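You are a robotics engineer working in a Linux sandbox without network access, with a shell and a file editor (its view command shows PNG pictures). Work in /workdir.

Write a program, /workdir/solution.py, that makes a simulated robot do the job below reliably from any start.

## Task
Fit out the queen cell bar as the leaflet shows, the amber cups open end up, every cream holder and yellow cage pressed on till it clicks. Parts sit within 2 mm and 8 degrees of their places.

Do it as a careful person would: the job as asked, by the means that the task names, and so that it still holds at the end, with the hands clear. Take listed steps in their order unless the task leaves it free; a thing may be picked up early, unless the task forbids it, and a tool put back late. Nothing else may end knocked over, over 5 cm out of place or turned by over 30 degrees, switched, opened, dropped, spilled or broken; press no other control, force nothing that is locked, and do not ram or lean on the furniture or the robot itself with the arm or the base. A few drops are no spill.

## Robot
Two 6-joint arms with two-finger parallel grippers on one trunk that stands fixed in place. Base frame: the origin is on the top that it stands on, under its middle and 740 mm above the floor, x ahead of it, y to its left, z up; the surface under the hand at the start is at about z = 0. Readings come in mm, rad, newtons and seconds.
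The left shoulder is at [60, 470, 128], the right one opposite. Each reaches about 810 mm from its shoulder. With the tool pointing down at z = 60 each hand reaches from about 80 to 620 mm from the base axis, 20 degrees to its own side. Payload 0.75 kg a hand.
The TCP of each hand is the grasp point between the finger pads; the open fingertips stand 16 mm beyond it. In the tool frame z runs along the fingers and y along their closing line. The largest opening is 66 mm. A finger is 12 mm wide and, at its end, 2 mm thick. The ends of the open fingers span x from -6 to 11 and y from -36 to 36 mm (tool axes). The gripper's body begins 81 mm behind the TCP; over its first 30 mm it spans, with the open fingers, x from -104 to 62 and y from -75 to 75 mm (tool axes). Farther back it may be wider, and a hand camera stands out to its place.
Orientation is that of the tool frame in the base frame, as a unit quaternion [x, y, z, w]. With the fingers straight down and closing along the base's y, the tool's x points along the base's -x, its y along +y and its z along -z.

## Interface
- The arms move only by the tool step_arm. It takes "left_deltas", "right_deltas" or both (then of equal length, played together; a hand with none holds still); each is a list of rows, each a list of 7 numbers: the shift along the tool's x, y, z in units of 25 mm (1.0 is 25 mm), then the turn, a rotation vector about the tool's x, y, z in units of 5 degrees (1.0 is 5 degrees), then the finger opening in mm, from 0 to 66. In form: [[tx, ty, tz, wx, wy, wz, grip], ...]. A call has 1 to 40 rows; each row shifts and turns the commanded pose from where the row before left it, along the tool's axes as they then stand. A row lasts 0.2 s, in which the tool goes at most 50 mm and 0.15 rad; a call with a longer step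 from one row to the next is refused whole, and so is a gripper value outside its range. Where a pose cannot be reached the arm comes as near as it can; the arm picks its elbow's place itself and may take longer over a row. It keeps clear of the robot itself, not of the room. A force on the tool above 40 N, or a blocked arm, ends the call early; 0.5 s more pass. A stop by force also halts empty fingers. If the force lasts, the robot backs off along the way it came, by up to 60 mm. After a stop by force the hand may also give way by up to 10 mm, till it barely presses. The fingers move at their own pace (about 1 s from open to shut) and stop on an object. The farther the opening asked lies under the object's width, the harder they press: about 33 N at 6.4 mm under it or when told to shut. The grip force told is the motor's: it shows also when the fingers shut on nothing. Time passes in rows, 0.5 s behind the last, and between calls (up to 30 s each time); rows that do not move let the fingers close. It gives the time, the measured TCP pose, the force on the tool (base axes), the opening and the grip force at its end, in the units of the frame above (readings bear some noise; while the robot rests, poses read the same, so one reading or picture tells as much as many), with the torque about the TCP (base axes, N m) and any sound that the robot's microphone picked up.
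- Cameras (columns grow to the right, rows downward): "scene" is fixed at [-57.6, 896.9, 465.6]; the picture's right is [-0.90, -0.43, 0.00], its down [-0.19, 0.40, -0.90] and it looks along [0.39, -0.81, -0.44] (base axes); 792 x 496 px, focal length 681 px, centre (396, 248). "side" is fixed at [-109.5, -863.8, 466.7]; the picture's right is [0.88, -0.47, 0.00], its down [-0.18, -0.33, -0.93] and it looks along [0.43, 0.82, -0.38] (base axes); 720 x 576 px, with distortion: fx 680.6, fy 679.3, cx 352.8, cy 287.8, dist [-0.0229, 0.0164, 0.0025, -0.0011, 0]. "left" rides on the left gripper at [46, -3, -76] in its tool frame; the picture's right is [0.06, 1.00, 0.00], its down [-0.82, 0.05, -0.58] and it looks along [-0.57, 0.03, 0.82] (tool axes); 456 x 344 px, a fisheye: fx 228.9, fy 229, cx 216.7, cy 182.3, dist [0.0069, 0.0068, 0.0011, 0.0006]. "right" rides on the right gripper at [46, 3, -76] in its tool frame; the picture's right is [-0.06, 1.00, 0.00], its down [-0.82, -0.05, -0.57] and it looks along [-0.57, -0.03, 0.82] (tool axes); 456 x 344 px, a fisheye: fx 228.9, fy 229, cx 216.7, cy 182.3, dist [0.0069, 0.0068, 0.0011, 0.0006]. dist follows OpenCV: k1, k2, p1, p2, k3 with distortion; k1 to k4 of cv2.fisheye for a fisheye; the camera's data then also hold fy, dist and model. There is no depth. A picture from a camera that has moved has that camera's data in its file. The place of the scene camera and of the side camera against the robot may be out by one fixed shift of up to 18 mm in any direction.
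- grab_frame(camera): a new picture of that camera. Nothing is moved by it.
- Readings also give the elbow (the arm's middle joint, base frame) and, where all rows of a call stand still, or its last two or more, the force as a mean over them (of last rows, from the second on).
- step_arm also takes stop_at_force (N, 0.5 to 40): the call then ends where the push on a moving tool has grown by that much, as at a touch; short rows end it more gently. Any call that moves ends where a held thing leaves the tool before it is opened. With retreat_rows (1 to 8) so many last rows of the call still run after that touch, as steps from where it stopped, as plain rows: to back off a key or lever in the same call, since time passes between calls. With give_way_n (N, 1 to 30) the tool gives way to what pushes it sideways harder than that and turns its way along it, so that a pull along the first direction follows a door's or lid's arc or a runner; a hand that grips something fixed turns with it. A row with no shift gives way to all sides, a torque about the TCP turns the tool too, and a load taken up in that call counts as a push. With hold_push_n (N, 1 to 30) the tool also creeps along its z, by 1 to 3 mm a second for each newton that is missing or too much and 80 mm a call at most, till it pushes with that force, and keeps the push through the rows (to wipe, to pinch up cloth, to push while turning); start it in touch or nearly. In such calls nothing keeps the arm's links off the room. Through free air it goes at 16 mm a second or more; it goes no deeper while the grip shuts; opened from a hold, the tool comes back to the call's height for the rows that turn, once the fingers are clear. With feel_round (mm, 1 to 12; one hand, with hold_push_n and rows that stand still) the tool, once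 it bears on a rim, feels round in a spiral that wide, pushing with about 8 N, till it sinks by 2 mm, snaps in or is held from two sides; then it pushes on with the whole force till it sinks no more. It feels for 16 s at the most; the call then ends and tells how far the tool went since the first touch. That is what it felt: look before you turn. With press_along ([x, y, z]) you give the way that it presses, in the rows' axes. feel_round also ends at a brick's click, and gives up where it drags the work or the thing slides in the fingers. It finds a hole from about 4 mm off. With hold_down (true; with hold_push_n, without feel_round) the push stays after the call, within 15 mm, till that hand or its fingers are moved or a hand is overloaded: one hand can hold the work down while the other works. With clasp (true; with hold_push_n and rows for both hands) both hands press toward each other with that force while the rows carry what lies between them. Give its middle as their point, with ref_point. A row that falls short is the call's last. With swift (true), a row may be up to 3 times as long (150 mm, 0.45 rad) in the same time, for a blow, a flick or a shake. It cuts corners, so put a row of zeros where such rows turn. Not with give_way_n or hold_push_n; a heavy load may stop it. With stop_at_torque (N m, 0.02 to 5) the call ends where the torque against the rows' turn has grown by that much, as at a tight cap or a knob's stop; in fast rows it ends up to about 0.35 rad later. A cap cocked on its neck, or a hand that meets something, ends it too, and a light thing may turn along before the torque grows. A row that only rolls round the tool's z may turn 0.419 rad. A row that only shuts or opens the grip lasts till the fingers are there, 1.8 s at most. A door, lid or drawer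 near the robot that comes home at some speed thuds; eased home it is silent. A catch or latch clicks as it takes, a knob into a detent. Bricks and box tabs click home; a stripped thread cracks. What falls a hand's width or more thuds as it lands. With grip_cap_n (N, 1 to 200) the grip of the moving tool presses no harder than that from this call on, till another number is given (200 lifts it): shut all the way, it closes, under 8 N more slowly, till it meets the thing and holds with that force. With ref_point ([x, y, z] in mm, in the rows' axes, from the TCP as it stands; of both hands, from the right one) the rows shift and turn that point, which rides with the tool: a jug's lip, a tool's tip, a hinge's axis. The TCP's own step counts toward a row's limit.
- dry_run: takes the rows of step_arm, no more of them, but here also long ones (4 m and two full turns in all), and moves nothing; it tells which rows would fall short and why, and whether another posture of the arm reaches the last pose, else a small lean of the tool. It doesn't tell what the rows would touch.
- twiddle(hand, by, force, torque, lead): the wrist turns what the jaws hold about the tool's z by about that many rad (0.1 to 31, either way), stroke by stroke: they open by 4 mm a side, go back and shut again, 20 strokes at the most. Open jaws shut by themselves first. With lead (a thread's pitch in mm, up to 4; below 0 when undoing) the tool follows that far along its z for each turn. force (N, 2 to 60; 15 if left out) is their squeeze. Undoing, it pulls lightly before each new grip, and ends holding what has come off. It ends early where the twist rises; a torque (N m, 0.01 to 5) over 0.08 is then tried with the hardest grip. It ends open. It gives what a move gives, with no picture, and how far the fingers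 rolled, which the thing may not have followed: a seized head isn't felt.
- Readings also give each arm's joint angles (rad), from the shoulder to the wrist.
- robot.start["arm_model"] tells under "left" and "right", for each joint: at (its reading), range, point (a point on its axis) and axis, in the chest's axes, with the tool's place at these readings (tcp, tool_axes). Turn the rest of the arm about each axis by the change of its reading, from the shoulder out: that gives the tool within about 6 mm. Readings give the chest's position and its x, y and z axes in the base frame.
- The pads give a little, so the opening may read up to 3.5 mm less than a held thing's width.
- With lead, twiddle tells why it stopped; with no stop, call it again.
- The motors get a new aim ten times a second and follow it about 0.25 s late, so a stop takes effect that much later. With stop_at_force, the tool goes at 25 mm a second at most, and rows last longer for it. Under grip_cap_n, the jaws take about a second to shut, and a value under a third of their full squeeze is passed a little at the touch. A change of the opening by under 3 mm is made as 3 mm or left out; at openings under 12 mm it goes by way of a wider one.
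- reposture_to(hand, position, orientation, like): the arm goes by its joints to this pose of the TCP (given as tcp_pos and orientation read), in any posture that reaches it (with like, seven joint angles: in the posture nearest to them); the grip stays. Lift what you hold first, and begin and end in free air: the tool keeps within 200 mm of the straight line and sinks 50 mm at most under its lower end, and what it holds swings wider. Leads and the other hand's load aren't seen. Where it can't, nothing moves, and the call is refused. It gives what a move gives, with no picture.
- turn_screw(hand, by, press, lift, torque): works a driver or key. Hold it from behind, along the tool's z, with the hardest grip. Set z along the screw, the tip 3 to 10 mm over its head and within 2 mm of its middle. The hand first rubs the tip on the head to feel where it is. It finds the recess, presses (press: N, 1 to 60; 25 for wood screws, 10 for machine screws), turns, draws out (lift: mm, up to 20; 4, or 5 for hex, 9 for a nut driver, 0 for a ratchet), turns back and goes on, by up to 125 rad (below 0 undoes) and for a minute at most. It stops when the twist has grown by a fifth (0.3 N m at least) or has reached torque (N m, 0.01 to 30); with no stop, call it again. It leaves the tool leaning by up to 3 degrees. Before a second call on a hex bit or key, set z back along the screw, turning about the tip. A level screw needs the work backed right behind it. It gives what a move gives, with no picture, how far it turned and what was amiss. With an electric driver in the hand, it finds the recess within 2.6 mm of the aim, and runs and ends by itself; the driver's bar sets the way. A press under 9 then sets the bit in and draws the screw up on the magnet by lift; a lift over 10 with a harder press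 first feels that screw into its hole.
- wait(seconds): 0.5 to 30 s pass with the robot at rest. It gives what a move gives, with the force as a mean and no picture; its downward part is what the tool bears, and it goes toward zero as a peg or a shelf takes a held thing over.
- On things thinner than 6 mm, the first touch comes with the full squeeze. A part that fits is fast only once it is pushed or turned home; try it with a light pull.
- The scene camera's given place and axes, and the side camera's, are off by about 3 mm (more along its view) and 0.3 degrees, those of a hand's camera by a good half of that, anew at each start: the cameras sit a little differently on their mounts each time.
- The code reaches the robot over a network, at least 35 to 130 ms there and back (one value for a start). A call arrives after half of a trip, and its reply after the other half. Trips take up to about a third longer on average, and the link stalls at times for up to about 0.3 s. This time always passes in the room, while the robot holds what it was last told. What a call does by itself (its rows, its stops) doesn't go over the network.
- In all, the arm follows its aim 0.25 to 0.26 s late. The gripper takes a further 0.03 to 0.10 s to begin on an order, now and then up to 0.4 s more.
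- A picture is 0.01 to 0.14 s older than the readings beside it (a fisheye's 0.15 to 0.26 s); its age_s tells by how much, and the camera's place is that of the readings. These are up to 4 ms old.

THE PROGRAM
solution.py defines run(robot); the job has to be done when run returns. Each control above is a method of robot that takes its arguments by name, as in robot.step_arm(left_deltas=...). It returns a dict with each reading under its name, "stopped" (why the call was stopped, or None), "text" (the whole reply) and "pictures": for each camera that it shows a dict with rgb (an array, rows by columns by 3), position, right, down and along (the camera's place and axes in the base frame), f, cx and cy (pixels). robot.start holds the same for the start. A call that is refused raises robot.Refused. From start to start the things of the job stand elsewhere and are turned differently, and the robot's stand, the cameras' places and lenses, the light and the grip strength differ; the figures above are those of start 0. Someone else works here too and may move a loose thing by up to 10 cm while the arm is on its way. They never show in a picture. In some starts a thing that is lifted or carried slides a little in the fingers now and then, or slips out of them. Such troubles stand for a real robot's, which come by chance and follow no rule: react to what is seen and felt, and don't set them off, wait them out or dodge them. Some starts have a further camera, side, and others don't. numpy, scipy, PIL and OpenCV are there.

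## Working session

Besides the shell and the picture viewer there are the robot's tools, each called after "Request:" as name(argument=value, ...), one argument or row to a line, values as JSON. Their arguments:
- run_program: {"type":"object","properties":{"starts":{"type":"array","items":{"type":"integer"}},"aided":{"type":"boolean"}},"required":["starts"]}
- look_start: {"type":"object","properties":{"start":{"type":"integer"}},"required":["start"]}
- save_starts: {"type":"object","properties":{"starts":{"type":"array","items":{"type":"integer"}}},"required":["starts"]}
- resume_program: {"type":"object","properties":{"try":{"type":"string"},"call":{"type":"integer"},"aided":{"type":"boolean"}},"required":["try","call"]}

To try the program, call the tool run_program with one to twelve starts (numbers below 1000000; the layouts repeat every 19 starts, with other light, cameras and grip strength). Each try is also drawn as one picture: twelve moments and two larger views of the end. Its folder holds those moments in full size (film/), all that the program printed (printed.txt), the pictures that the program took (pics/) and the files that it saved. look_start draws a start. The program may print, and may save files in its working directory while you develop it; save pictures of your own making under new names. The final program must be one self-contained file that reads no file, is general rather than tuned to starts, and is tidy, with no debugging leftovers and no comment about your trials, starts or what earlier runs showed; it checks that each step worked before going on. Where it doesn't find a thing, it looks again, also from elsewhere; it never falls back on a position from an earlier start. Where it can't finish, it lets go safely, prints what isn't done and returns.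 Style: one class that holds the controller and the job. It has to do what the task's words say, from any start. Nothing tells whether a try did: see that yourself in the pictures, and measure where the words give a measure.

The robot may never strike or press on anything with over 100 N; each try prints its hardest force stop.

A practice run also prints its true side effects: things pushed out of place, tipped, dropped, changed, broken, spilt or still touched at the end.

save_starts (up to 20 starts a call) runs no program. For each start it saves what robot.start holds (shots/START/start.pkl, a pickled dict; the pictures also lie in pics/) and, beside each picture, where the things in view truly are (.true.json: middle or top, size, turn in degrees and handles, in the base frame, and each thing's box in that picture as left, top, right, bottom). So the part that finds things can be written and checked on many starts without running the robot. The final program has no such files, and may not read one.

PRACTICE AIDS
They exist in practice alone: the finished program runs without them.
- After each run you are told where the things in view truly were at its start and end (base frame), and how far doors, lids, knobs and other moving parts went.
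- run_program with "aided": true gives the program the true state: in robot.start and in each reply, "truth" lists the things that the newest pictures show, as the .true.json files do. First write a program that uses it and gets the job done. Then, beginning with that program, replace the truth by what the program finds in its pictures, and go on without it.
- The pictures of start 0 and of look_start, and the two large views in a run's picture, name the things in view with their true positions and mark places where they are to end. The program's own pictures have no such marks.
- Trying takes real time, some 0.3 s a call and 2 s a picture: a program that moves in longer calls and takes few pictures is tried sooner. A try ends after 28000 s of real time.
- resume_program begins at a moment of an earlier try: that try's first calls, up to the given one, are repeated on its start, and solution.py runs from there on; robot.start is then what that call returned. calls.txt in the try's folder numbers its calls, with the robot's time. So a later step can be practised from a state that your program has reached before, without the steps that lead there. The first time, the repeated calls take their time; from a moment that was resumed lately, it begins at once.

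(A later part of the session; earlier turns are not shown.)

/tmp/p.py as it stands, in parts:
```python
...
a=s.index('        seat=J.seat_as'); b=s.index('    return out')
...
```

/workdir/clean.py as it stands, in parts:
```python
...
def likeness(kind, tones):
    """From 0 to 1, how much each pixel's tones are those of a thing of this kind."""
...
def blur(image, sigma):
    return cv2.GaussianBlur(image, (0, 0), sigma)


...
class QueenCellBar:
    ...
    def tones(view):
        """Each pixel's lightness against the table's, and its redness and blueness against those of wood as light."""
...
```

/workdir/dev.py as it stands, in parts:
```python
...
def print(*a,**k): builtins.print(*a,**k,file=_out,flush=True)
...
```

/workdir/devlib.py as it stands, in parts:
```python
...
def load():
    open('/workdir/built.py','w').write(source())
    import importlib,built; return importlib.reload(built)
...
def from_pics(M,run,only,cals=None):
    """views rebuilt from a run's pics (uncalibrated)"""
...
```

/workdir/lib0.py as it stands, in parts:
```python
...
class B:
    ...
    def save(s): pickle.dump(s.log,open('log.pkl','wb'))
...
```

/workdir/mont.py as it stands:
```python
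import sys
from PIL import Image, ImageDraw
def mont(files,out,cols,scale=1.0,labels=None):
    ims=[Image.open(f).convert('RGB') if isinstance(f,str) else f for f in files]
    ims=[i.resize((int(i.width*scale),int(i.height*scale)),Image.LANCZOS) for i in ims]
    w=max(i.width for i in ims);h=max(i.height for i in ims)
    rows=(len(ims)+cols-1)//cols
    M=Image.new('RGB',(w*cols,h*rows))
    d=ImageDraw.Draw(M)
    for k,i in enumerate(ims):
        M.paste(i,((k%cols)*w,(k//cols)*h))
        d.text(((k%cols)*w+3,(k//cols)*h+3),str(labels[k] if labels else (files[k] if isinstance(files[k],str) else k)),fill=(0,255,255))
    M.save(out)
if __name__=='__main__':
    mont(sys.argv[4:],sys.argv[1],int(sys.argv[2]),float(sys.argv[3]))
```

View /workdir/runs/036_start75/film.png

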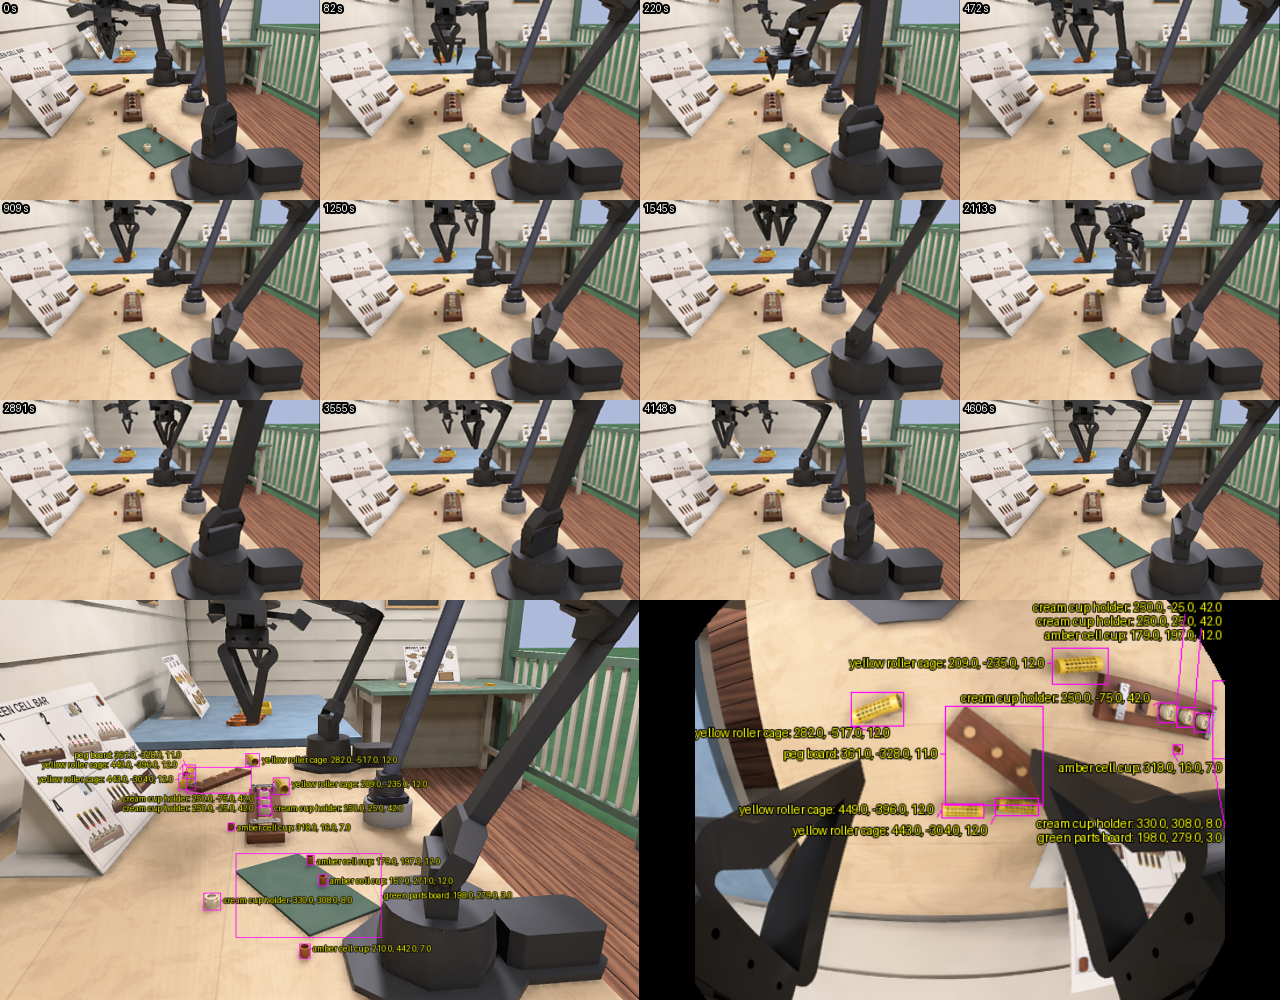

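View /workdir/runs/036_start81/film.png

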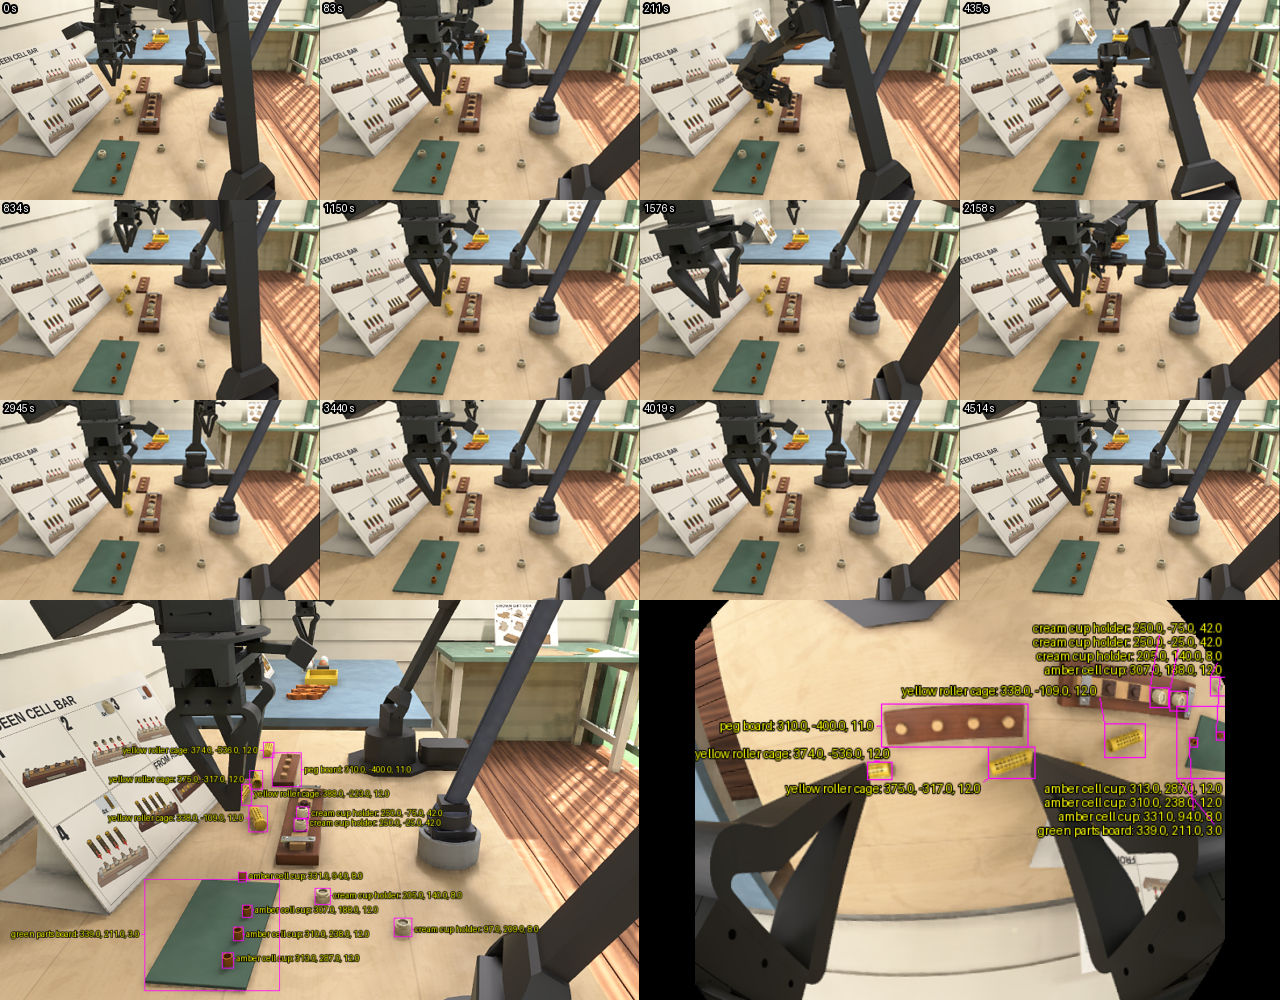

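```bash
cd /workdir && cat > t60.py <<'EOF'
from devlib import *
import json
M=load()
run=sys.argv[1]
fs=sorted(glob.glob(f'/workdir/runs/{run}/pics/*.png'),key=lambda f:int(os.path.basename(f).split('_')[0]))
fs=[f for f in fs if not os.path.basename(f).startswith('000') and ('left' in f or 'right' in f)]
print(len(fs))
for i,f in enumerate(fs[:int(sys.argv[2])]):
    d=json.load(open(f[:-3]+'json'))
    p=np.array(d['position']); al=np.array(d['along'])
    print(i,os.path.basename(f),p.round(0),al.round(2))
EOF
python3 t60.py 036_start75 130 | sed -n '1,14p;34,131p'
```

```text
639
0 004_left.png [271. 154. 346.] [ 0.56  0.04 -0.83]
1 010_right.png [ 289. -103.  299.] [ 0.56 -0.05 -0.83]
2 016_left.png [221. 416. 382.] [ 0.5   0.03 -0.87]
3 020_left.png [324. 448. 371.] [ 0.68  0.04 -0.73]
4 024_left.png [324. 197. 371.] [ 0.69  0.03 -0.73]
5 027_left.png [231. 116. 383.] [ 0.5   0.03 -0.87]
6 031_left.png [110. 204. 381.] [ 0.53  0.04 -0.85]
7 037_right.png [ 220. -418.  381.] [ 0.49 -0.03 -0.87]
8 041_right.png [ 325. -447.  371.] [ 0.68 -0.04 -0.73]
9 045_right.png [ 325. -200.  372.] [ 0.68 -0.03 -0.73]
10 048_right.png [ 229. -115.  381.] [ 0.51 -0.03 -0.86]
11 052_right.png [ 107. -204.  381.] [ 0.53 -0.03 -0.85]
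12 056_right.png [ 200. -116.  262.] [ 0.57 -0.03 -0.82]
32 142_left.png [154. -35. 123.] [ 0.81 -0.55 -0.21]
33 145_left.png [250.  60. 189.] [-0.12  0.17 -0.98]
34 150_left.png [356. 113. 126.] [-0.71 -0.69 -0.14]
35 155_left.png [152. -59. 124.] [ 0.69  0.69 -0.2 ]
36 159_left.png [397. 144. 157.] [-0.73 -0.67 -0.14]
37 163_left.png [228.  50. 185.] [-0.2   0.09 -0.98]
38 166_left.png [154. 114. 123.] [ 0.81 -0.56 -0.19]
39 172_left.png [217. 414. 384.] [ 0.48  0.03 -0.88]
40 175_left.png [318. 447. 374.] [ 0.67  0.03 -0.74]
41 178_left.png [324. 200. 372.] [ 0.66  0.04 -0.75]
42 181_left.png [233. 121. 385.] [ 0.47  0.04 -0.88]
43 184_left.png [108. 208. 382.] [ 0.5   0.05 -0.87]
44 190_right.png [ 223. -412.  380.] [ 0.52 -0.07 -0.85]
45 193_right.png [ 327. -442.  370.] [ 0.7  -0.07 -0.71]
46 196_right.png [ 321. -190.  372.] [ 0.71 -0.05 -0.7 ]
47 199_right.png [ 227. -110.  380.] [ 0.52 -0.05 -0.85]
48 203_right.png [ 106. -200.  381.] [ 0.55 -0.04 -0.83]
49 207_left.png [123. 573. 159.] [ 0.24  0.51 -0.83]
50 211_left.png [ 92. 695. 124.] [ 0.53 -0.75 -0.4 ]
51 219_left.png [218. 417. 382.] [ 0.48  0.03 -0.88]
52 222_left.png [319. 443. 373.] [ 0.67  0.04 -0.74]
53 226_left.png [322. 200. 375.] [ 0.67  0.04 -0.74]
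54 229_left.png [232. 120. 383.] [ 0.47  0.05 -0.88]
55 232_left.png [109. 207. 383.] [ 0.5   0.06 -0.87]
56 237_right.png [ 223. -413.  380.] [ 0.52 -0.07 -0.85]
57 240_right.png [ 325. -440.  371.] [ 0.7  -0.06 -0.71]
58 244_right.png [ 320. -188.  370.] [ 0.7  -0.05 -0.71]
59 247_right.png [ 227. -109.  382.] [ 0.52 -0.05 -0.85]
60 250_right.png [ 107. -200.  382.] [ 0.54 -0.03 -0.84]
61 255_right.png [192. 158. 165.] [ 0.01 -0.32 -0.95]
62 259_right.png [134.  77. 128.] [ 0.5   0.77 -0.4 ]
63 262_right.png [138.  96. 106.] [ 0.53  0.75 -0.39]
64 274_right.png [139.  96. 105.] [ 0.53  0.75 -0.41]
65 277_right.png [ 90.  77. 124.] [ 0.39  0.58 -0.72]
66 292_right.png [134.  40. 139.] [-0.08  0.83 -0.55]
67 295_right.png [ 56.  98. 141.] [ 0.74  0.23 -0.63]
68 300_left.png [118. 144. 157.] [ 0.31 -0.46 -0.83]
69 303_left.png [205. 176. 121.] [-0.66 -0.63 -0.4 ]
70 306_left.png [176. 106. 131.] [-0.59  0.14 -0.8 ]
71 317_left.png [173. 108. 130.] [-0.58  0.14 -0.81]
72 320_left.png [295.  33. 166.] [-0.6  -0.06 -0.8 ]
73 335_left.png [297.  31. 143.] [-0.59 -0.06 -0.81]
74 343_left.png [297.  32. 146.] [-0.58 -0.05 -0.81]
75 363_left.png [295.  33. 166.] [-0.59 -0.05 -0.81]
76 367_left.png [ -5. 353. 162.] [-0.14 -0.3  -0.94]
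77 377_left.png [216. 414. 381.] [ 0.48  0.03 -0.88]
78 380_left.png [319. 448. 374.] [ 0.67  0.04 -0.74]
79 383_left.png [325. 201. 374.] [ 0.66  0.04 -0.75]
80 386_left.png [231. 120. 385.] [ 0.47  0.04 -0.88]
81 389_left.png [110. 206. 381.] [ 0.5   0.05 -0.87]
82 394_right.png [ 223. -413.  379.] [ 0.52 -0.07 -0.85]
83 398_right.png [ 326. -441.  371.] [ 0.7  -0.07 -0.71]
84 401_right.png [ 321. -187.  370.] [ 0.7  -0.05 -0.71]
85 404_right.png [ 224. -108.  382.] [ 0.52 -0.05 -0.85]
86 407_right.png [ 105. -197.  382.] [ 0.54 -0.04 -0.84]
87 413_left.png [380. 114. 162.] [ 0.45 -0.34 -0.83]
88 417_left.png [455. 178. 124.] [-0.41 -0.82 -0.4 ]
89 420_left.png [436. 126. 131.] [-0.43 -0.42 -0.8 ]
90 433_left.png [434. 127. 130.] [-0.43 -0.42 -0.8 ]
91 436_left.png [295. -17. 164.] [-0.6  -0.07 -0.8 ]
92 442_left.png [299. -17. 142.] [-0.6  -0.05 -0.8 ]
93 452_left.png [299. -18. 147.] [-0.6  -0.06 -0.8 ]
94 472_left.png [299. -19. 166.] [-0.61 -0.05 -0.79]
95 475_left.png [245. 322. 158.] [-0.54 -0.27 -0.8 ]
96 478_left.png [339. 315. 100.] [-0.98 -0.08 -0.15]
97 481_left.png [253. 336. 136.] [-0.54 -0.26 -0.8 ]
98 488_left.png [251. 337. 132.] [-0.54 -0.26 -0.8 ]
99 491_left.png [298. -68. 166.] [-0.6  -0.05 -0.8 ]
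100 496_left.png [297. -68. 146.] [-0.6  -0.05 -0.8 ]
101 512_left.png [296. -67. 166.] [-0.6  -0.04 -0.8 ]
102 517_left.png [148. 574. 156.] [ 0.4   0.39 -0.83]
103 521_left.png [233. 526. 123.] [-0.53  0.73 -0.44]
104 528_left.png [217. 416. 382.] [ 0.48  0.03 -0.88]
105 531_left.png [322. 445. 372.] [ 0.66  0.03 -0.75]
106 534_left.png [324. 201. 372.] [ 0.66  0.04 -0.75]
107 537_left.png [231. 119. 383.] [ 0.47  0.05 -0.88]
108 540_left.png [108. 206. 383.] [ 0.5   0.06 -0.87]
109 546_right.png [ 222. -412.  380.] [ 0.52 -0.07 -0.85]
110 549_right.png [ 326. -441.  370.] [ 0.7  -0.07 -0.71]
111 552_right.png [ 322. -188.  370.] [ 0.7  -0.05 -0.71]
112 555_right.png [ 227. -108.  380.] [ 0.52 -0.05 -0.85]
113 558_right.png [ 105. -200.  381.] [ 0.55 -0.04 -0.84]
114 564_left.png [ 14. 169. 161.] [ 0.46 -0.31 -0.83]
115 567_left.png [-32. 253. 121.] [ 0.52 -0.73 -0.45]
116 575_left.png [167. 366. 383.] [ 0.48  0.03 -0.88]
117 578_left.png [270. 395. 372.] [ 0.67  0.04 -0.75]
118 581_left.png [274. 151. 373.] [ 0.66  0.04 -0.75]
119 584_left.png [184.  70. 384.] [ 0.47  0.05 -0.88]
120 587_left.png [ 60. 157. 382.] [ 0.5   0.06 -0.86]
121 592_right.png [ 172. -363.  380.] [ 0.53 -0.06 -0.85]
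122 595_right.png [ 276. -390.  371.] [ 0.69 -0.06 -0.72]
123 598_right.png [ 270. -140.  372.] [ 0.7  -0.04 -0.71]
124 601_right.png [175. -59. 380.] [ 0.52 -0.05 -0.85]
125 605_right.png [  55. -148.  380.] [ 0.54 -0.05 -0.84]
126 611_left.png [195. 418. 161.] [ 0.32 -0.07 -0.94]
127 620_left.png [259. 456. 383.] [ 0.48  0.03 -0.88]
128 623_left.png [359. 487. 374.] [ 0.68  0.03 -0.74]
129 626_left.png [360. 240. 374.] [ 0.66  0.04 -0.75]
```

```bash
cd /workdir && cat > t61.py <<'EOF'
from devlib import *
M=load()
run=sys.argv[1]; a=int(sys.argv[2])
idx=list(range(a,a+10))
J,V=from_pics(M,run,idx)
ims=[]
for i in idx[:5]:
    v=V[i]
    l=M.likeness('holder',v.tones); f=M.likeness('far holder',v.tones)
    g=M.blur(-v.tones[...,1]-0.6*v.tones[...,2],1.0)
    row=np.concatenate([np.clip(v.image,0,255),np.dstack([l*255,f*255,v.free*60]),np.dstack([np.clip(128+g*1500,0,255)]*3)],1)
    ims.append(row)
Image.fromarray(np.concatenate(ims[:4],0).astype(np.uint8)).save('v/a.png')
print({h:np.array(a.table_tones) for h,a in J.arms.items()})
EOF
python3 t61.py 036_start75 39
```

```text
{'left': array([[ 5.35,  0.18, -0.22],
       [ 5.44,  0.12, -0.22],
       [ 5.45,  0.1 , -0.22],
       [ 5.38,  0.17, -0.22],
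       [ 5.39,  0.16, -0.22],
       [ 5.39,  0.16, -0.21],
       [ 5.42,  0.14, -0.22],
       [ 5.39,  0.17, -0.22],
       [ 5.43,  0.13, -0.22]], dtype=float32), 'right': array([[ 5.18,  0.16, -0.21],
       [ 5.25,  0.14, -0.19],
       [ 5.22,  0.14, -0.21],
       [ 5.08,  0.16, -0.21],
       [ 5.28,  0.15, -0.2 ],
       [ 5.19,  0.14, -0.19],
       [ 5.14,  0.15, -0.2 ],
       [ 5.17,  0.15, -0.2 ],
       [ 5.31,  0.14, -0.2 ]], dtype=float32)}
```

View /workdir/v/a.png

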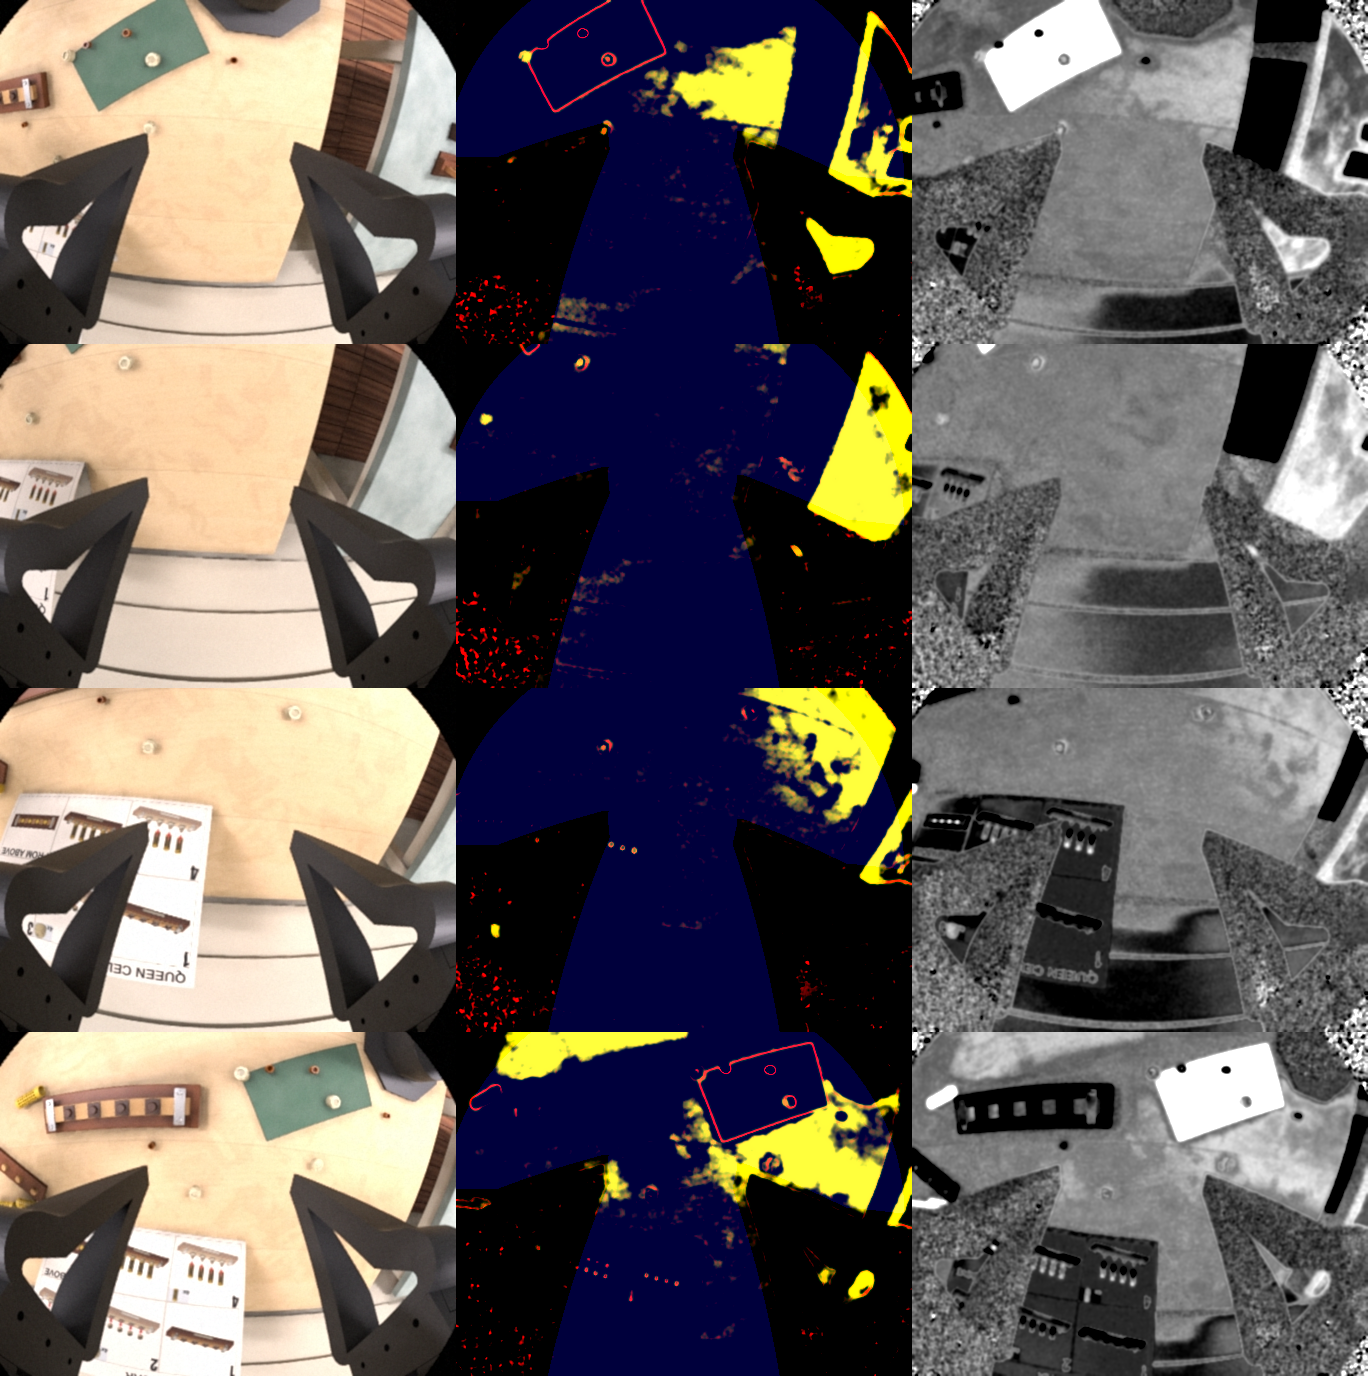

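```bash
cd /workdir && python3 t60.py 036_start81 100 | awk '{print $1,$2,$3,$4,$5,$6}' | sed -n '36,101p' | column -c 200
```

```text
bash: column: command not found
```

```bash
cd /workdir && python3 t60.py 036_start81 90 | sed -n '36,91p' | cut -c1-38 | paste - - -; python3 t61.py 036_start81 3
```

```text
34 149_left.png [ 120. -129.  117.] [ 	35 154_left.png [343.   7. 160.] [-0.8	36 158_left.png [181. -57. 117.] [ 0.5
37 163_left.png [221. 416. 378.] [ 0.5	38 166_left.png [323. 450. 368.] [ 0.6	39 169_left.png [325. 196. 370.] [ 0.6
40 172_left.png [232. 115. 379.] [ 0.5	41 176_left.png [107. 205. 379.] [ 0.5	42 181_right.png [ 224. -419.  377.] [
43 184_right.png [ 328. -447.  368.] [	44 187_right.png [ 327. -194.  368.] [	45 191_right.png [ 232. -112.  377.] [
46 194_right.png [ 111. -203.  377.] [	47 199_left.png [337. 197. 153.] [ 0.5	48 202_left.png [312.  97. 121.] [ 0.4
49 205_left.png [360. 142. 136.] [ 0.0	50 218_left.png [359. 141. 136.] [ 0.0	51 221_left.png [202. -26. 161.] [ 0.5
52 236_left.png [203. -28. 140.] [ 0.5	53 247_left.png [203. -27. 142.] [ 0.5	54 267_left.png [204. -27. 165.] [ 0.5
55 270_left.png [372. -57. 156.] [-0.1	56 273_left.png [269. -60. 114.] [ 0.8	57 277_left.png [286.  42. 114.] [ 0.7
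58 280_left.png [383.  77. 117.] [-0.1	59 285_right.png [340. -42. 151.] [ 0.	60 288_right.png [290.  46. 116.] [ 0.
61 291_right.png [347.  19. 128.] [ 0.	62 307_right.png [345.  21. 132.] [ 0.	63 310_right.png [205. -67. 161.] [ 0.
64 318_right.png [202. -70. 142.] [ 0.	65 335_right.png [202. -71. 159.] [ 0.	66 340_left.png [ 29.  65. 160.] [ 0.1
67 345_left.png [ 86. 173. 103.] [-0.4	68 353_left.png [222. 418. 378.] [ 0.5	69 356_left.png [324. 447. 370.] [ 0.7
70 360_left.png [323. 197. 368.] [ 0.6	71 363_left.png [231. 116. 381.] [ 0.5	72 366_left.png [107. 203. 381.] [ 0.5
73 371_right.png [ 225. -420.  378.] [	74 374_right.png [ 327. -448.  368.] [	75 377_right.png [ 326. -191.  365.] [
76 380_right.png [ 230. -112.  375.] [	77 384_right.png [ 111. -201.  377.] [	78 389_right.png [ 563. -309.  156.] [
79 392_right.png [ 422. -266.  177.] [	80 401_left.png [171. 367. 379.] [ 0.5	81 404_left.png [274. 398. 368.] [ 0.6
82 407_left.png [273. 147. 369.] [ 0.6	83 410_left.png [180.  67. 380.] [ 0.4	84 413_left.png [ 56. 155. 380.] [ 0.5
85 418_right.png [ 176. -368.  377.] [	86 421_right.png [ 277. -398.  367.] [	87 425_right.png [ 274. -143.  367.] [
88 428_right.png [180. -62. 375.] [ 0.	89 431_right.png [  59. -152.  376.] [	
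{'left': array([[ 4.97,  0.11, -0.22],
       [ 4.76,  0.1 , -0.2 ]], dtype=float32), 'right': array([[ 5.08,  0.16, -0.26],
       [ 5.24,  0.14, -0.24],
       [ 5.19,  0.15, -0.25],
       [ 5.07,  0.16, -0.25],
       [ 5.12,  0.15, -0.23],
       [ 5.13,  0.15, -0.23],
       [ 5.07,  0.16, -0.26],
       [ 5.2 ,  0.15, -0.24]], dtype=float32)}
```

View /workdir/v/a.png

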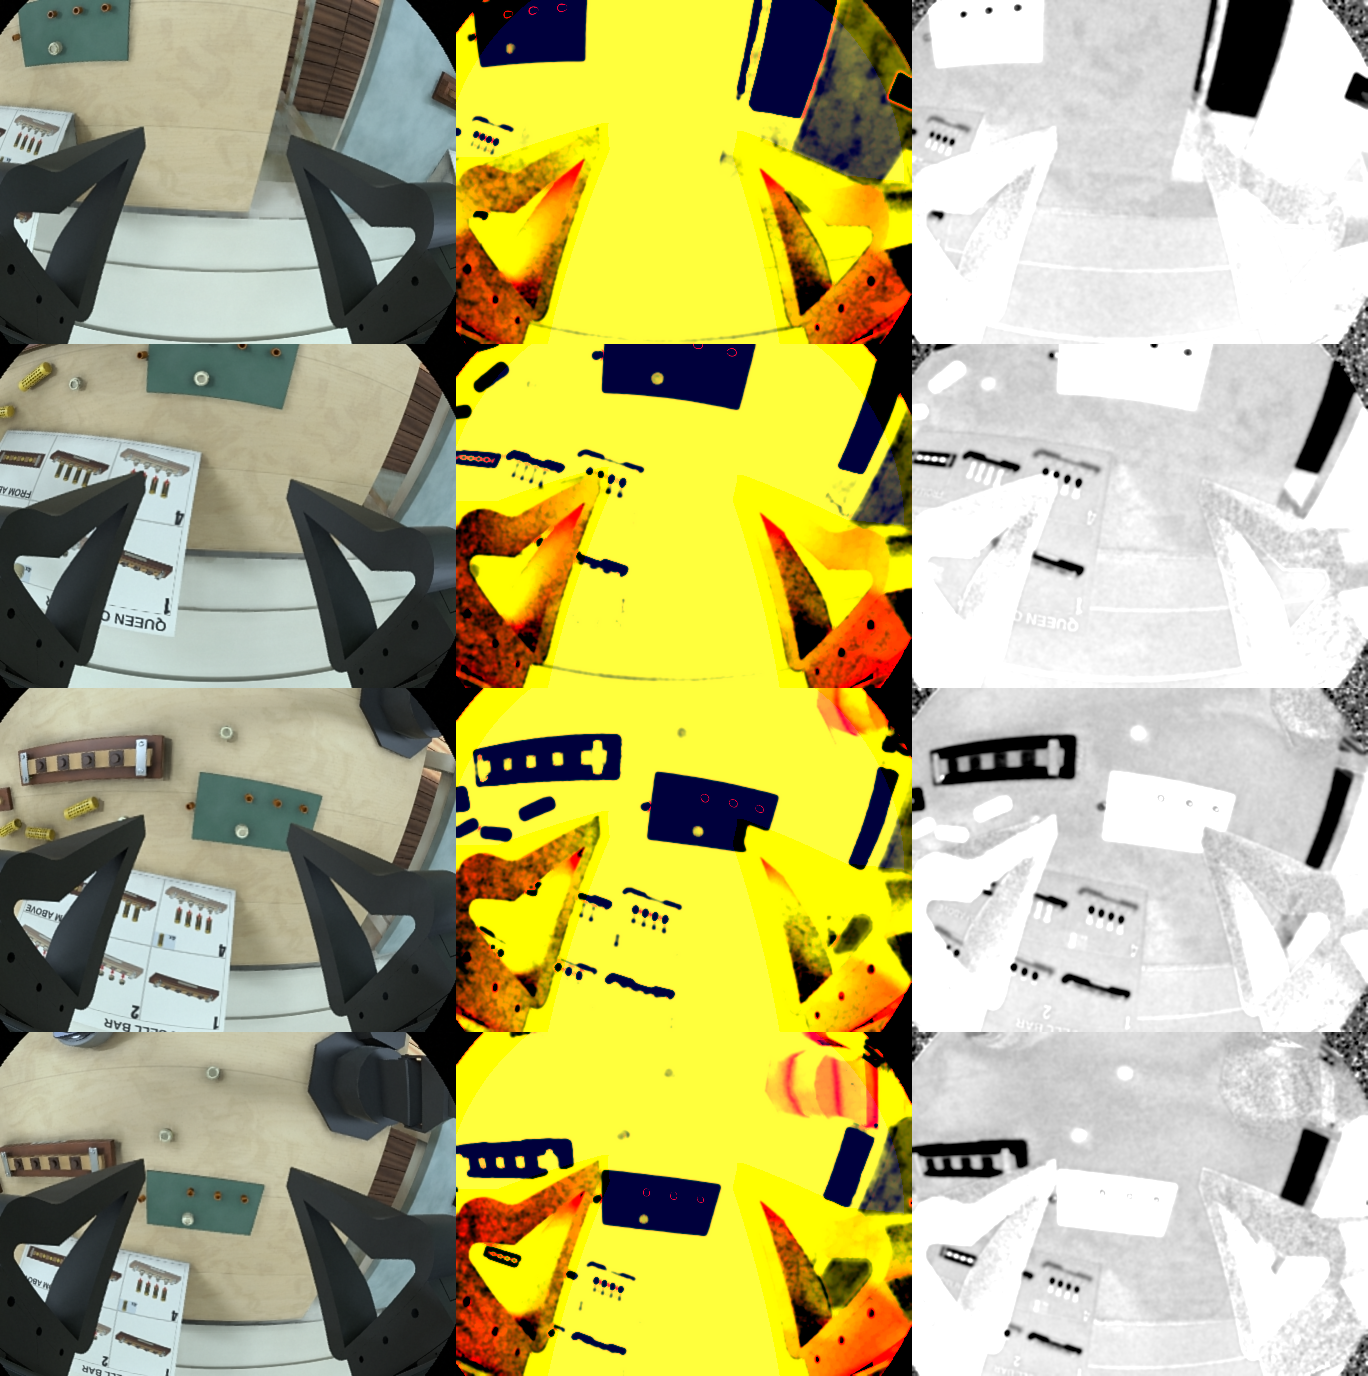

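Request:
save_starts(
  starts=[200,201,202,203,204,205,206,207,208,209,210,211,212,213,214,215,216,217,218,219],
)

```text
shots/200: start.pkl, pics/000_scene.true.json, pics/000_right.true.json, pics/000_left.true.json, pics/000_side.true.json
shots/201: start.pkl, pics/000_scene.true.json, pics/000_right.true.json, pics/000_left.true.json, pics/000_side.true.json
shots/202: start.pkl, pics/000_scene.true.json, pics/000_right.true.json, pics/000_left.true.json, pics/000_side.true.json
shots/203: start.pkl, pics/000_scene.true.json, pics/000_right.true.json, pics/000_left.true.json, pics/000_side.true.json
shots/204: start.pkl, pics/000_scene.true.json, pics/000_right.true.json, pics/000_left.true.json, pics/000_side.true.json
shots/205: start.pkl, pics/000_scene.true.json, pics/000_right.true.json, pics/000_left.true.json, pics/000_side.true.json
shots/206: start.pkl, pics/000_scene.true.json, pics/000_right.true.json, pics/000_left.true.json, pics/000_side.true.json
shots/207: start.pkl, pics/000_scene.true.json, pics/000_right.true.json, pics/000_left.true.json, pics/000_side.true.json
shots/208: start.pkl, pics/000_scene.true.json, pics/000_right.true.json, pics/000_left.true.json, pics/000_side.true.json
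shots/209: start.pkl, pics/000_scene.true.json, pics/000_right.true.json, pics/000_left.true.json, pics/000_side.true.json
shots/210: start.pkl, pics/000_scene.true.json, pics/000_right.true.json, pics/000_left.true.json, pics/000_side.true.json
shots/211: start.pkl, pics/000_scene.true.json, pics/000_right.true.json, pics/000_left.true.json, pics/000_side.true.json
shots/212: start.pkl, pics/000_scene.true.json, pics/000_right.true.json, pics/000_left.true.json, pics/000_side.true.json
shots/213: start.pkl, pics/000_scene.true.json, pics/000_right.true.json, pics/000_left.true.json, pics/000_side.true.json
shots/214: start.pkl, pics/000_scene.true.json, pics/000_right.true.json, pics/000_left.true.json, pics/000_side.true.json
shots/215: start.pkl, pics/000_scene.true.json, pics/000_right.true.json, pics/000_left.true.json, pics/000_side.true.json
shots/216: start.pkl, pics/000_scene.true.json, pics/000_right.true.json, pics/000_left.true.json, pics/000_side.true.json
shots/217: start.pkl, pics/000_scene.true.json, pics/000_right.true.json, pics/000_left.true.json, pics/000_side.true.json
shots/218: start.pkl, pics/000_scene.true.json, pics/000_right.true.json, pics/000_left.true.json, pics/000_side.true.json
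shots/219: start.pkl, pics/000_scene.true.json, pics/000_right.true.json, pics/000_left.true.json, pics/000_side.true.json
```

```bash
cd /workdir && ls shots | tr '\n' ' '; echo; ls runs | tr '\n' ' '; echo; grep -l "seek_parts" *.py | tr '\n' ' '; df -h /workdir | tail -1; cat dev.py
```

```text
0 1 10 11 12 13 14 15 16 17 18 2 200 201 202 203 204 205 206 207 208 209 210 211 212 213 214 215 216 217 218 219 3 4 5 6 7 8 9 
020_start2 020_start3 021_start1 021_start10 021_start14 021_start16 021_start5 021_start8 021_start9 022_start0 023_start0 024_start1 024_start2 024_start3 024_start5 025_start10 025_start11 025_start12 025_start13 025_start14 025_start15 025_start4 025_start5 025_start6 025_start7 025_start8 025_start9 026_start0 026_start10 026_start11 026_start12 026_start14 026_start15 026_start16 026_start17 026_start18 026_start2 026_start3 026_start9 027_start15 028_start20 028_start23 028_start24 028_start25 028_start26 028_start27 028_start28 028_start31 028_start32 028_start35 028_start37 028_start38 029_start28 029_start31 029_start38 030_start28 030_start31 031_start28 031_start31 032_start39 032_start40 032_start41 032_start42 032_start43 032_start44 032_start45 032_start46 032_start47 032_start48 032_start49 032_start50 033_start51 033_start52 033_start53 033_start54 033_start55 033_start56 033_start57 033_start58 033_start59 033_start60 033_start61 033_start62 034_start48 034_start51 034_start53 034_start62 035_start45 035_start47 035_start48 035_start51 035_start52 035_start53 035_start54 035_start55 035_start56 035_start57 035_start59 035_start62 036_start70 036_start71 036_start72 036_start73 036_start74 036_start75 036_start76 036_start77 036_start78 036_start79 036_start80 036_start81 
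built.py clean.py e100.py solution.py t17.py t8.py t9.py /dev/vda        252G   14G   68G  17% /


# ---------------- dev helpers
import pickle, time, sys, traceback, builtins, copy
np.set_printoptions(precision=1,suppress=True,linewidth=200)
_out=open('out.txt','w')
def print(*a,**k): builtins.print(*a,**k,file=_out,flush=True)
KN={'cream cup holder':'holder','amber cell cup':'cup','yellow roller cage':'cage'}
class Spy:
    def __init__(s,robot):
        s.r=robot; s.start=robot.start
        if 'arm_model' not in s.start: s.start={**pickle.load(open('/workdir/shots/0/start.pkl','rb')),**s.start}
        s.Refused=robot.Refused; s.n=0; s.truth=robot.start.get('truth') or []; s.t=0
    def __getattr__(s,name):
        f=getattr(s.r,name)
        def g(**k):
            rep=f(**k); s.n+=1
            if name=='grab_frame' and 'truth' in rep: s.truth=rep['truth']
            if 't' in rep: s.t=rep['t']
            for l in rep['text'].split('\n'):
                if not l.startswith(('left','right','chest','t:','taken','picture','truth','stops so')) and name!='grab_frame': print('      >>',s.n,l)
            return rep
        return g
class Dev(QueenCellBar):
    def __init__(s,robot):
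        super().__init__(Spy(robot)); s.views=[]; s.snaps={}; s.presses=[]; s.biases=[np.zeros(6)]
    def make_view(s,arm,picture):
        s.raw=dict(pic={k:v for k,v in picture.items() if k!='rgb'},q=arm.q.copy(),**{k:s.reply[arm.hand+'_'+k] for k in ('tcp_pos','orientation','joint angles')})
        return super().make_view(arm,picture)
    def look(s,arm,*a,**k):
        v=super().look(arm,*a,**k); v.index=len(s.views)
        s.views.append(dict(raw=s.raw,hand=arm.hand,q=v.q,image=cv2.imencode('.png',v.image.astype(np.uint8))[1],opening=v.opening,call=s.robot.n,truth=s.robot.truth,
                            cal=arm.calibration.copy(),jig=None if s.jig is None else s.jig.copy(),tag=sys._getframe(1).f_code.co_name,
                            held=copy.deepcopy(arm.held),stacks=[list(k.stack) for k in s.sockets],notes=[]))
        return v
    def dump(s):
        pickle.dump(dict(views=s.views,start={k:v for k,v in s.robot.start.items()},snaps=s.snaps,fixtures=s.fixtures,
            lens={h:vars(a.lens) for h,a in s.arms.items() if a.lens},cal={h:a.calibration for h,a in s.arms.items()},jig=s.jig),open('log.pkl','wb'))
    def snap(s):
        s.snaps[s.robot.n]=pickle.dumps({k:v for k,v in vars(s).items() if k not in ('robot','views','snaps','jig_sightings')})
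    def true(s,kind,c):
        T=[t for t in s.robot.truth if KN.get(t['name'])==kind]
        if not T: return ''
        t=min(T,key=lambda t:np.linalg.norm(np.array(t['centre'])-c))
        return 'T%s t%d d%s'%(np.array(t['centre']).astype(int),t['tilt'],c-t['centre'])
    def diagnose(s,arm):
        print('DIAG',s.lw,'force',s.reply[arm.hand+'_ft_force'],s.reply[arm.hand+'_moment'],'q',s.reply[arm.hand+'_joint angles'],'cmd',arm.command.round(3).tolist(),'bias',arm.bias.round(3).tolist())
        print('DIAG',s.robot.r.dry_run(**{arm.hand+'_deltas':[[0,0,0.2,0,0,0,arm.grip]]})['text'][:400])
        for c in ('scene','side'):
            try: cv2.imwrite('diag_%d_%s.png'%(s.robot.n,c),np.asarray(s.robot.r.grab_frame(camera=c)['pictures'][c]['rgb'])[...,::-1])
            except Exception: pass
    def head(s): return '[%d v%d]'%(s.robot.n,len(s.views)-1)
    def move_one(s,part):
        print('\n#',s.head(),'t=%.0f'%s.robot.t,part.kind,part.centre,'%.2f'%part.promise); super().move_one(part)
    def release(s,arm,*a):
        if not arm.held: print(s.head(),'missed op',s.opening(arm),s.lw)
        super().release(arm,*a)
    def survey(s,views,*a,**k):
        s.nsurv=getattr(s,'nsurv',0)+1
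        if s.nsurv>14: raise RuntimeError('too many surveys')
        super().survey(views,*a,**k); print(s.head(),'survey',list(s.fixtures),' '.join('%s%d,%d(%.2f)'%(p.kind[:2],*p.centre[:2],p.promise) for p in s.parts))
    def calibrate_arm(s,arm):
        n=len(s.jig_sightings); ok=super().calibrate_arm(arm)
        print(s.head(),'cal',arm.hand,np.degrees(arm.calibration[:6]),arm.calibration[6:10]*1e3,arm.calibration[10:13],np.degrees(arm.calibration[13:]),np.array([f.misfit for f in s.jig_sightings[n:]]).round().astype(int),s.jig*[1,1,57.3]); return ok
    def identify(s,views,part):
        f=super().identify(views,part); s.views[-1]['notes'].append(('fit',copy.deepcopy(f)))
        print(s.head(),'ident',views[0].arm.hand,f.centre,'tilt %.0f az %.0f sc %.0f lead %.0f'%(angle_between(f.axis,UP),bearing(f.axis),f.score,f.lead),s.true(f.kind,f.centre)); return f
    def note(s,what,arm,a,b):
        h=s.head()
        if what not in ('press','bias') and s.presses: print('   press',' '.join(s.presses)); s.presses=[]
        if what=='move':
            g,l=b; print(h,'move',arm.hand,'lift %.1f'%a.lift,'h%.0f p%.0f op%d c%.1f lean %.0f ->'%(bearing(g.axes[:,1])-90,np.degrees(np.arctan2(-g.axes[2,0],-g.axes[2,2])),g.opening,g.cost,lean_of(g.held)),
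                'S%d'%l.socket.y if l.socket else l.target[:2],'h%d tilt %d c%.1f'%(l.heading,l.tilt,l.cost))
        elif what=='pregrasp':
            s.views[-1]['notes'].append(('fit',copy.deepcopy(b))); print(h,'pregrasp shift',b.centre-a.centre-a.lift*UP,'sc %.0f'%(b.score),s.true(b.kind,b.centre))
        elif what=='held':
            s.views[-1]['notes'].append(('fit',copy.deepcopy(b)))
            print(h,'held',arm.held.centre,'d',arm.held.centre-a.centre,'lean %.1f/%.1f op %.1f sc %.0f'%(lean_of(arm.held),lean_of(a),s.opening(arm),b.score),s.sw,s.true(b.kind,b.centre),getattr(s,'lw','')); s.lw=''
        elif what=='jig':
            if b is None: print(h,'jig NOFIT')
            else: s.jn='n%d sh%.2f'%(b.count,b.share)
        elif what=='gap': print(h,'   gap',b,'seat',a,getattr(s,'jn','')); s.jn=''
        elif what=='press': s.presses.append('%d:%.1f,%.1f,%.1f/%.0f%s'%(a,*b,s.reply[arm.hand+'_ft_force'][2],'!' if 'heard' in s.reply['text'] else ''))
        elif what=='down': print(h,'down',b.centre,b.axis,s.lw); s.lw=''
        elif what=='seated': print(h,'SEATED',b,a.y,s.true(b,s.seat(a,b)))
        elif what=='lower':
            s.lw='lw%s'%a
            if np.linalg.norm(a)>5: s.diagnose(arm)
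        elif what=='bias':
            s.biases.append(np.abs(a))
            if np.abs(a).max()>0.022 or b>12: print(h,'BIAS',(a*1e3).round(),'off %.0f'%b)
        elif what=='swing': s.sw='sw%.0f/%.0f'%(a,b.score)
        elif what=='sits':
            c,b=b; s.views[-1]['notes'].append(('fit',copy.deepcopy(b))); print(h,'sits',a,b.centre-c,'t%.0f sc %.0f'%(angle_between(b.axis,UP),b.score),s.true(b.kind,c))
        else: print(h,what,a,b)
RESUME=None
def run(robot):
    d=Dev(robot); t0=time.time()
    try:
        if RESUME:
            L=pickle.load(open(f'/workdir/runs/{RESUME[0]}/log.pkl','rb')); vars(d).update(pickle.loads(L['snaps'][RESUME[1]])); d.robot.n=RESUME[1]; d.calibrated=True
        d.work(); d.finish()
    except Exception: print(traceback.format_exc())
    finally:
        print('END calls',d.robot.n,'views',len(d.views),'t %.0f'%d.robot.t,'real %.0f cpu %.0f'%(time.time()-t0,time.process_time()),[len(k.stack) for k in d.sockets],'maxbias',(np.max(d.biases,0)*1e3).round(),'rss',__import__('resource').getrusage(0).ru_maxrss//1024); d.dump()
```

Request:
save_starts(
  starts=[220,221,222,223,224,225,226,227,228,229,230,231,232,233,234,235,236,237,238,239],
)

```text
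shots/220: start.pkl, pics/000_scene.true.json, pics/000_right.true.json, pics/000_left.true.json, pics/000_side.true.json
shots/221: start.pkl, pics/000_scene.true.json, pics/000_right.true.json, pics/000_left.true.json, pics/000_side.true.json
shots/222: start.pkl, pics/000_scene.true.json, pics/000_right.true.json, pics/000_left.true.json, pics/000_side.true.json
shots/223: start.pkl, pics/000_scene.true.json, pics/000_right.true.json, pics/000_left.true.json, pics/000_side.true.json
shots/224: start.pkl, pics/000_scene.true.json, pics/000_right.true.json, pics/000_left.true.json, pics/000_side.true.json
shots/225: start.pkl, pics/000_scene.true.json, pics/000_right.true.json, pics/000_left.true.json, pics/000_side.true.json
shots/226: start.pkl, pics/000_scene.true.json, pics/000_right.true.json, pics/000_left.true.json, pics/000_side.true.json
shots/227: start.pkl, pics/000_scene.true.json, pics/000_right.true.json, pics/000_left.true.json, pics/000_side.true.json
shots/228: start.pkl, pics/000_scene.true.json, pics/000_right.true.json, pics/000_left.true.json, pics/000_side.true.json
shots/229: start.pkl, pics/000_scene.true.json, pics/000_right.true.json, pics/000_left.true.json, pics/000_side.true.json
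shots/230: start.pkl, pics/000_scene.true.json, pics/000_right.true.json, pics/000_left.true.json, pics/000_side.true.json
shots/231: start.pkl, pics/000_scene.true.json, pics/000_right.true.json, pics/000_left.true.json, pics/000_side.true.json
shots/232: start.pkl, pics/000_scene.true.json, pics/000_right.true.json, pics/000_left.true.json, pics/000_side.true.json
shots/233: start.pkl, pics/000_scene.true.json, pics/000_right.true.json, pics/000_left.true.json, pics/000_side.true.json
shots/234: start.pkl, pics/000_scene.true.json, pics/000_right.true.json, pics/000_left.true.json, pics/000_side.true.json
shots/235: start.pkl, pics/000_scene.true.json, pics/000_right.true.json, pics/000_left.true.json, pics/000_side.true.json
shots/236: start.pkl, pics/000_scene.true.json, pics/000_right.true.json, pics/000_left.true.json, pics/000_side.true.json
shots/237: start.pkl, pics/000_scene.true.json, pics/000_right.true.json, pics/000_left.true.json, pics/000_side.true.json
shots/238: start.pkl, pics/000_scene.true.json, pics/000_right.true.json, pics/000_left.true.json, pics/000_side.true.json
shots/239: start.pkl, pics/000_scene.true.json, pics/000_right.true.json, pics/000_left.true.json, pics/000_side.true.json
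```

Request:
save_starts(
  starts=[240,241,242,243,244,245,246,247,248,249,250,251,252,253,254,255,256,257,258,259],
)

```text
shots/240: start.pkl, pics/000_scene.true.json, pics/000_right.true.json, pics/000_left.true.json, pics/000_side.true.json
shots/241: start.pkl, pics/000_scene.true.json, pics/000_right.true.json, pics/000_left.true.json, pics/000_side.true.json
shots/242: start.pkl, pics/000_scene.true.json, pics/000_right.true.json, pics/000_left.true.json, pics/000_side.true.json
shots/243: start.pkl, pics/000_scene.true.json, pics/000_right.true.json, pics/000_left.true.json, pics/000_side.true.json
shots/244: start.pkl, pics/000_scene.true.json, pics/000_right.true.json, pics/000_left.true.json, pics/000_side.true.json
shots/245: start.pkl, pics/000_scene.true.json, pics/000_right.true.json, pics/000_left.true.json, pics/000_side.true.json
shots/246: start.pkl, pics/000_scene.true.json, pics/000_right.true.json, pics/000_left.true.json, pics/000_side.true.json
shots/247: start.pkl, pics/000_scene.true.json, pics/000_right.true.json, pics/000_left.true.json, pics/000_side.true.json
shots/248: start.pkl, pics/000_scene.true.json, pics/000_right.true.json, pics/000_left.true.json, pics/000_side.true.json
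shots/249: start.pkl, pics/000_scene.true.json, pics/000_right.true.json, pics/000_left.true.json, pics/000_side.true.json
shots/250: start.pkl, pics/000_scene.true.json, pics/000_right.true.json, pics/000_left.true.json, pics/000_side.true.json
shots/251: start.pkl, pics/000_scene.true.json, pics/000_right.true.json, pics/000_left.true.json, pics/000_side.true.json
shots/252: start.pkl, pics/000_scene.true.json, pics/000_right.true.json, pics/000_left.true.json, pics/000_side.true.json
shots/253: start.pkl, pics/000_scene.true.json, pics/000_right.true.json, pics/000_left.true.json, pics/000_side.true.json
shots/254: start.pkl, pics/000_scene.true.json, pics/000_right.true.json, pics/000_left.true.json, pics/000_side.true.json
shots/255: start.pkl, pics/000_scene.true.json, pics/000_right.true.json, pics/000_left.true.json, pics/000_side.true.json
shots/256: start.pkl, pics/000_scene.true.json, pics/000_right.true.json, pics/000_left.true.json, pics/000_side.true.json
shots/257: start.pkl, pics/000_scene.true.json, pics/000_right.true.json, pics/000_left.true.json, pics/000_side.true.json
shots/258: start.pkl, pics/000_scene.true.json, pics/000_right.true.json, pics/000_left.true.json, pics/000_side.true.json
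shots/259: start.pkl, pics/000_scene.true.json, pics/000_right.true.json, pics/000_left.true.json, pics/000_side.true.json
```

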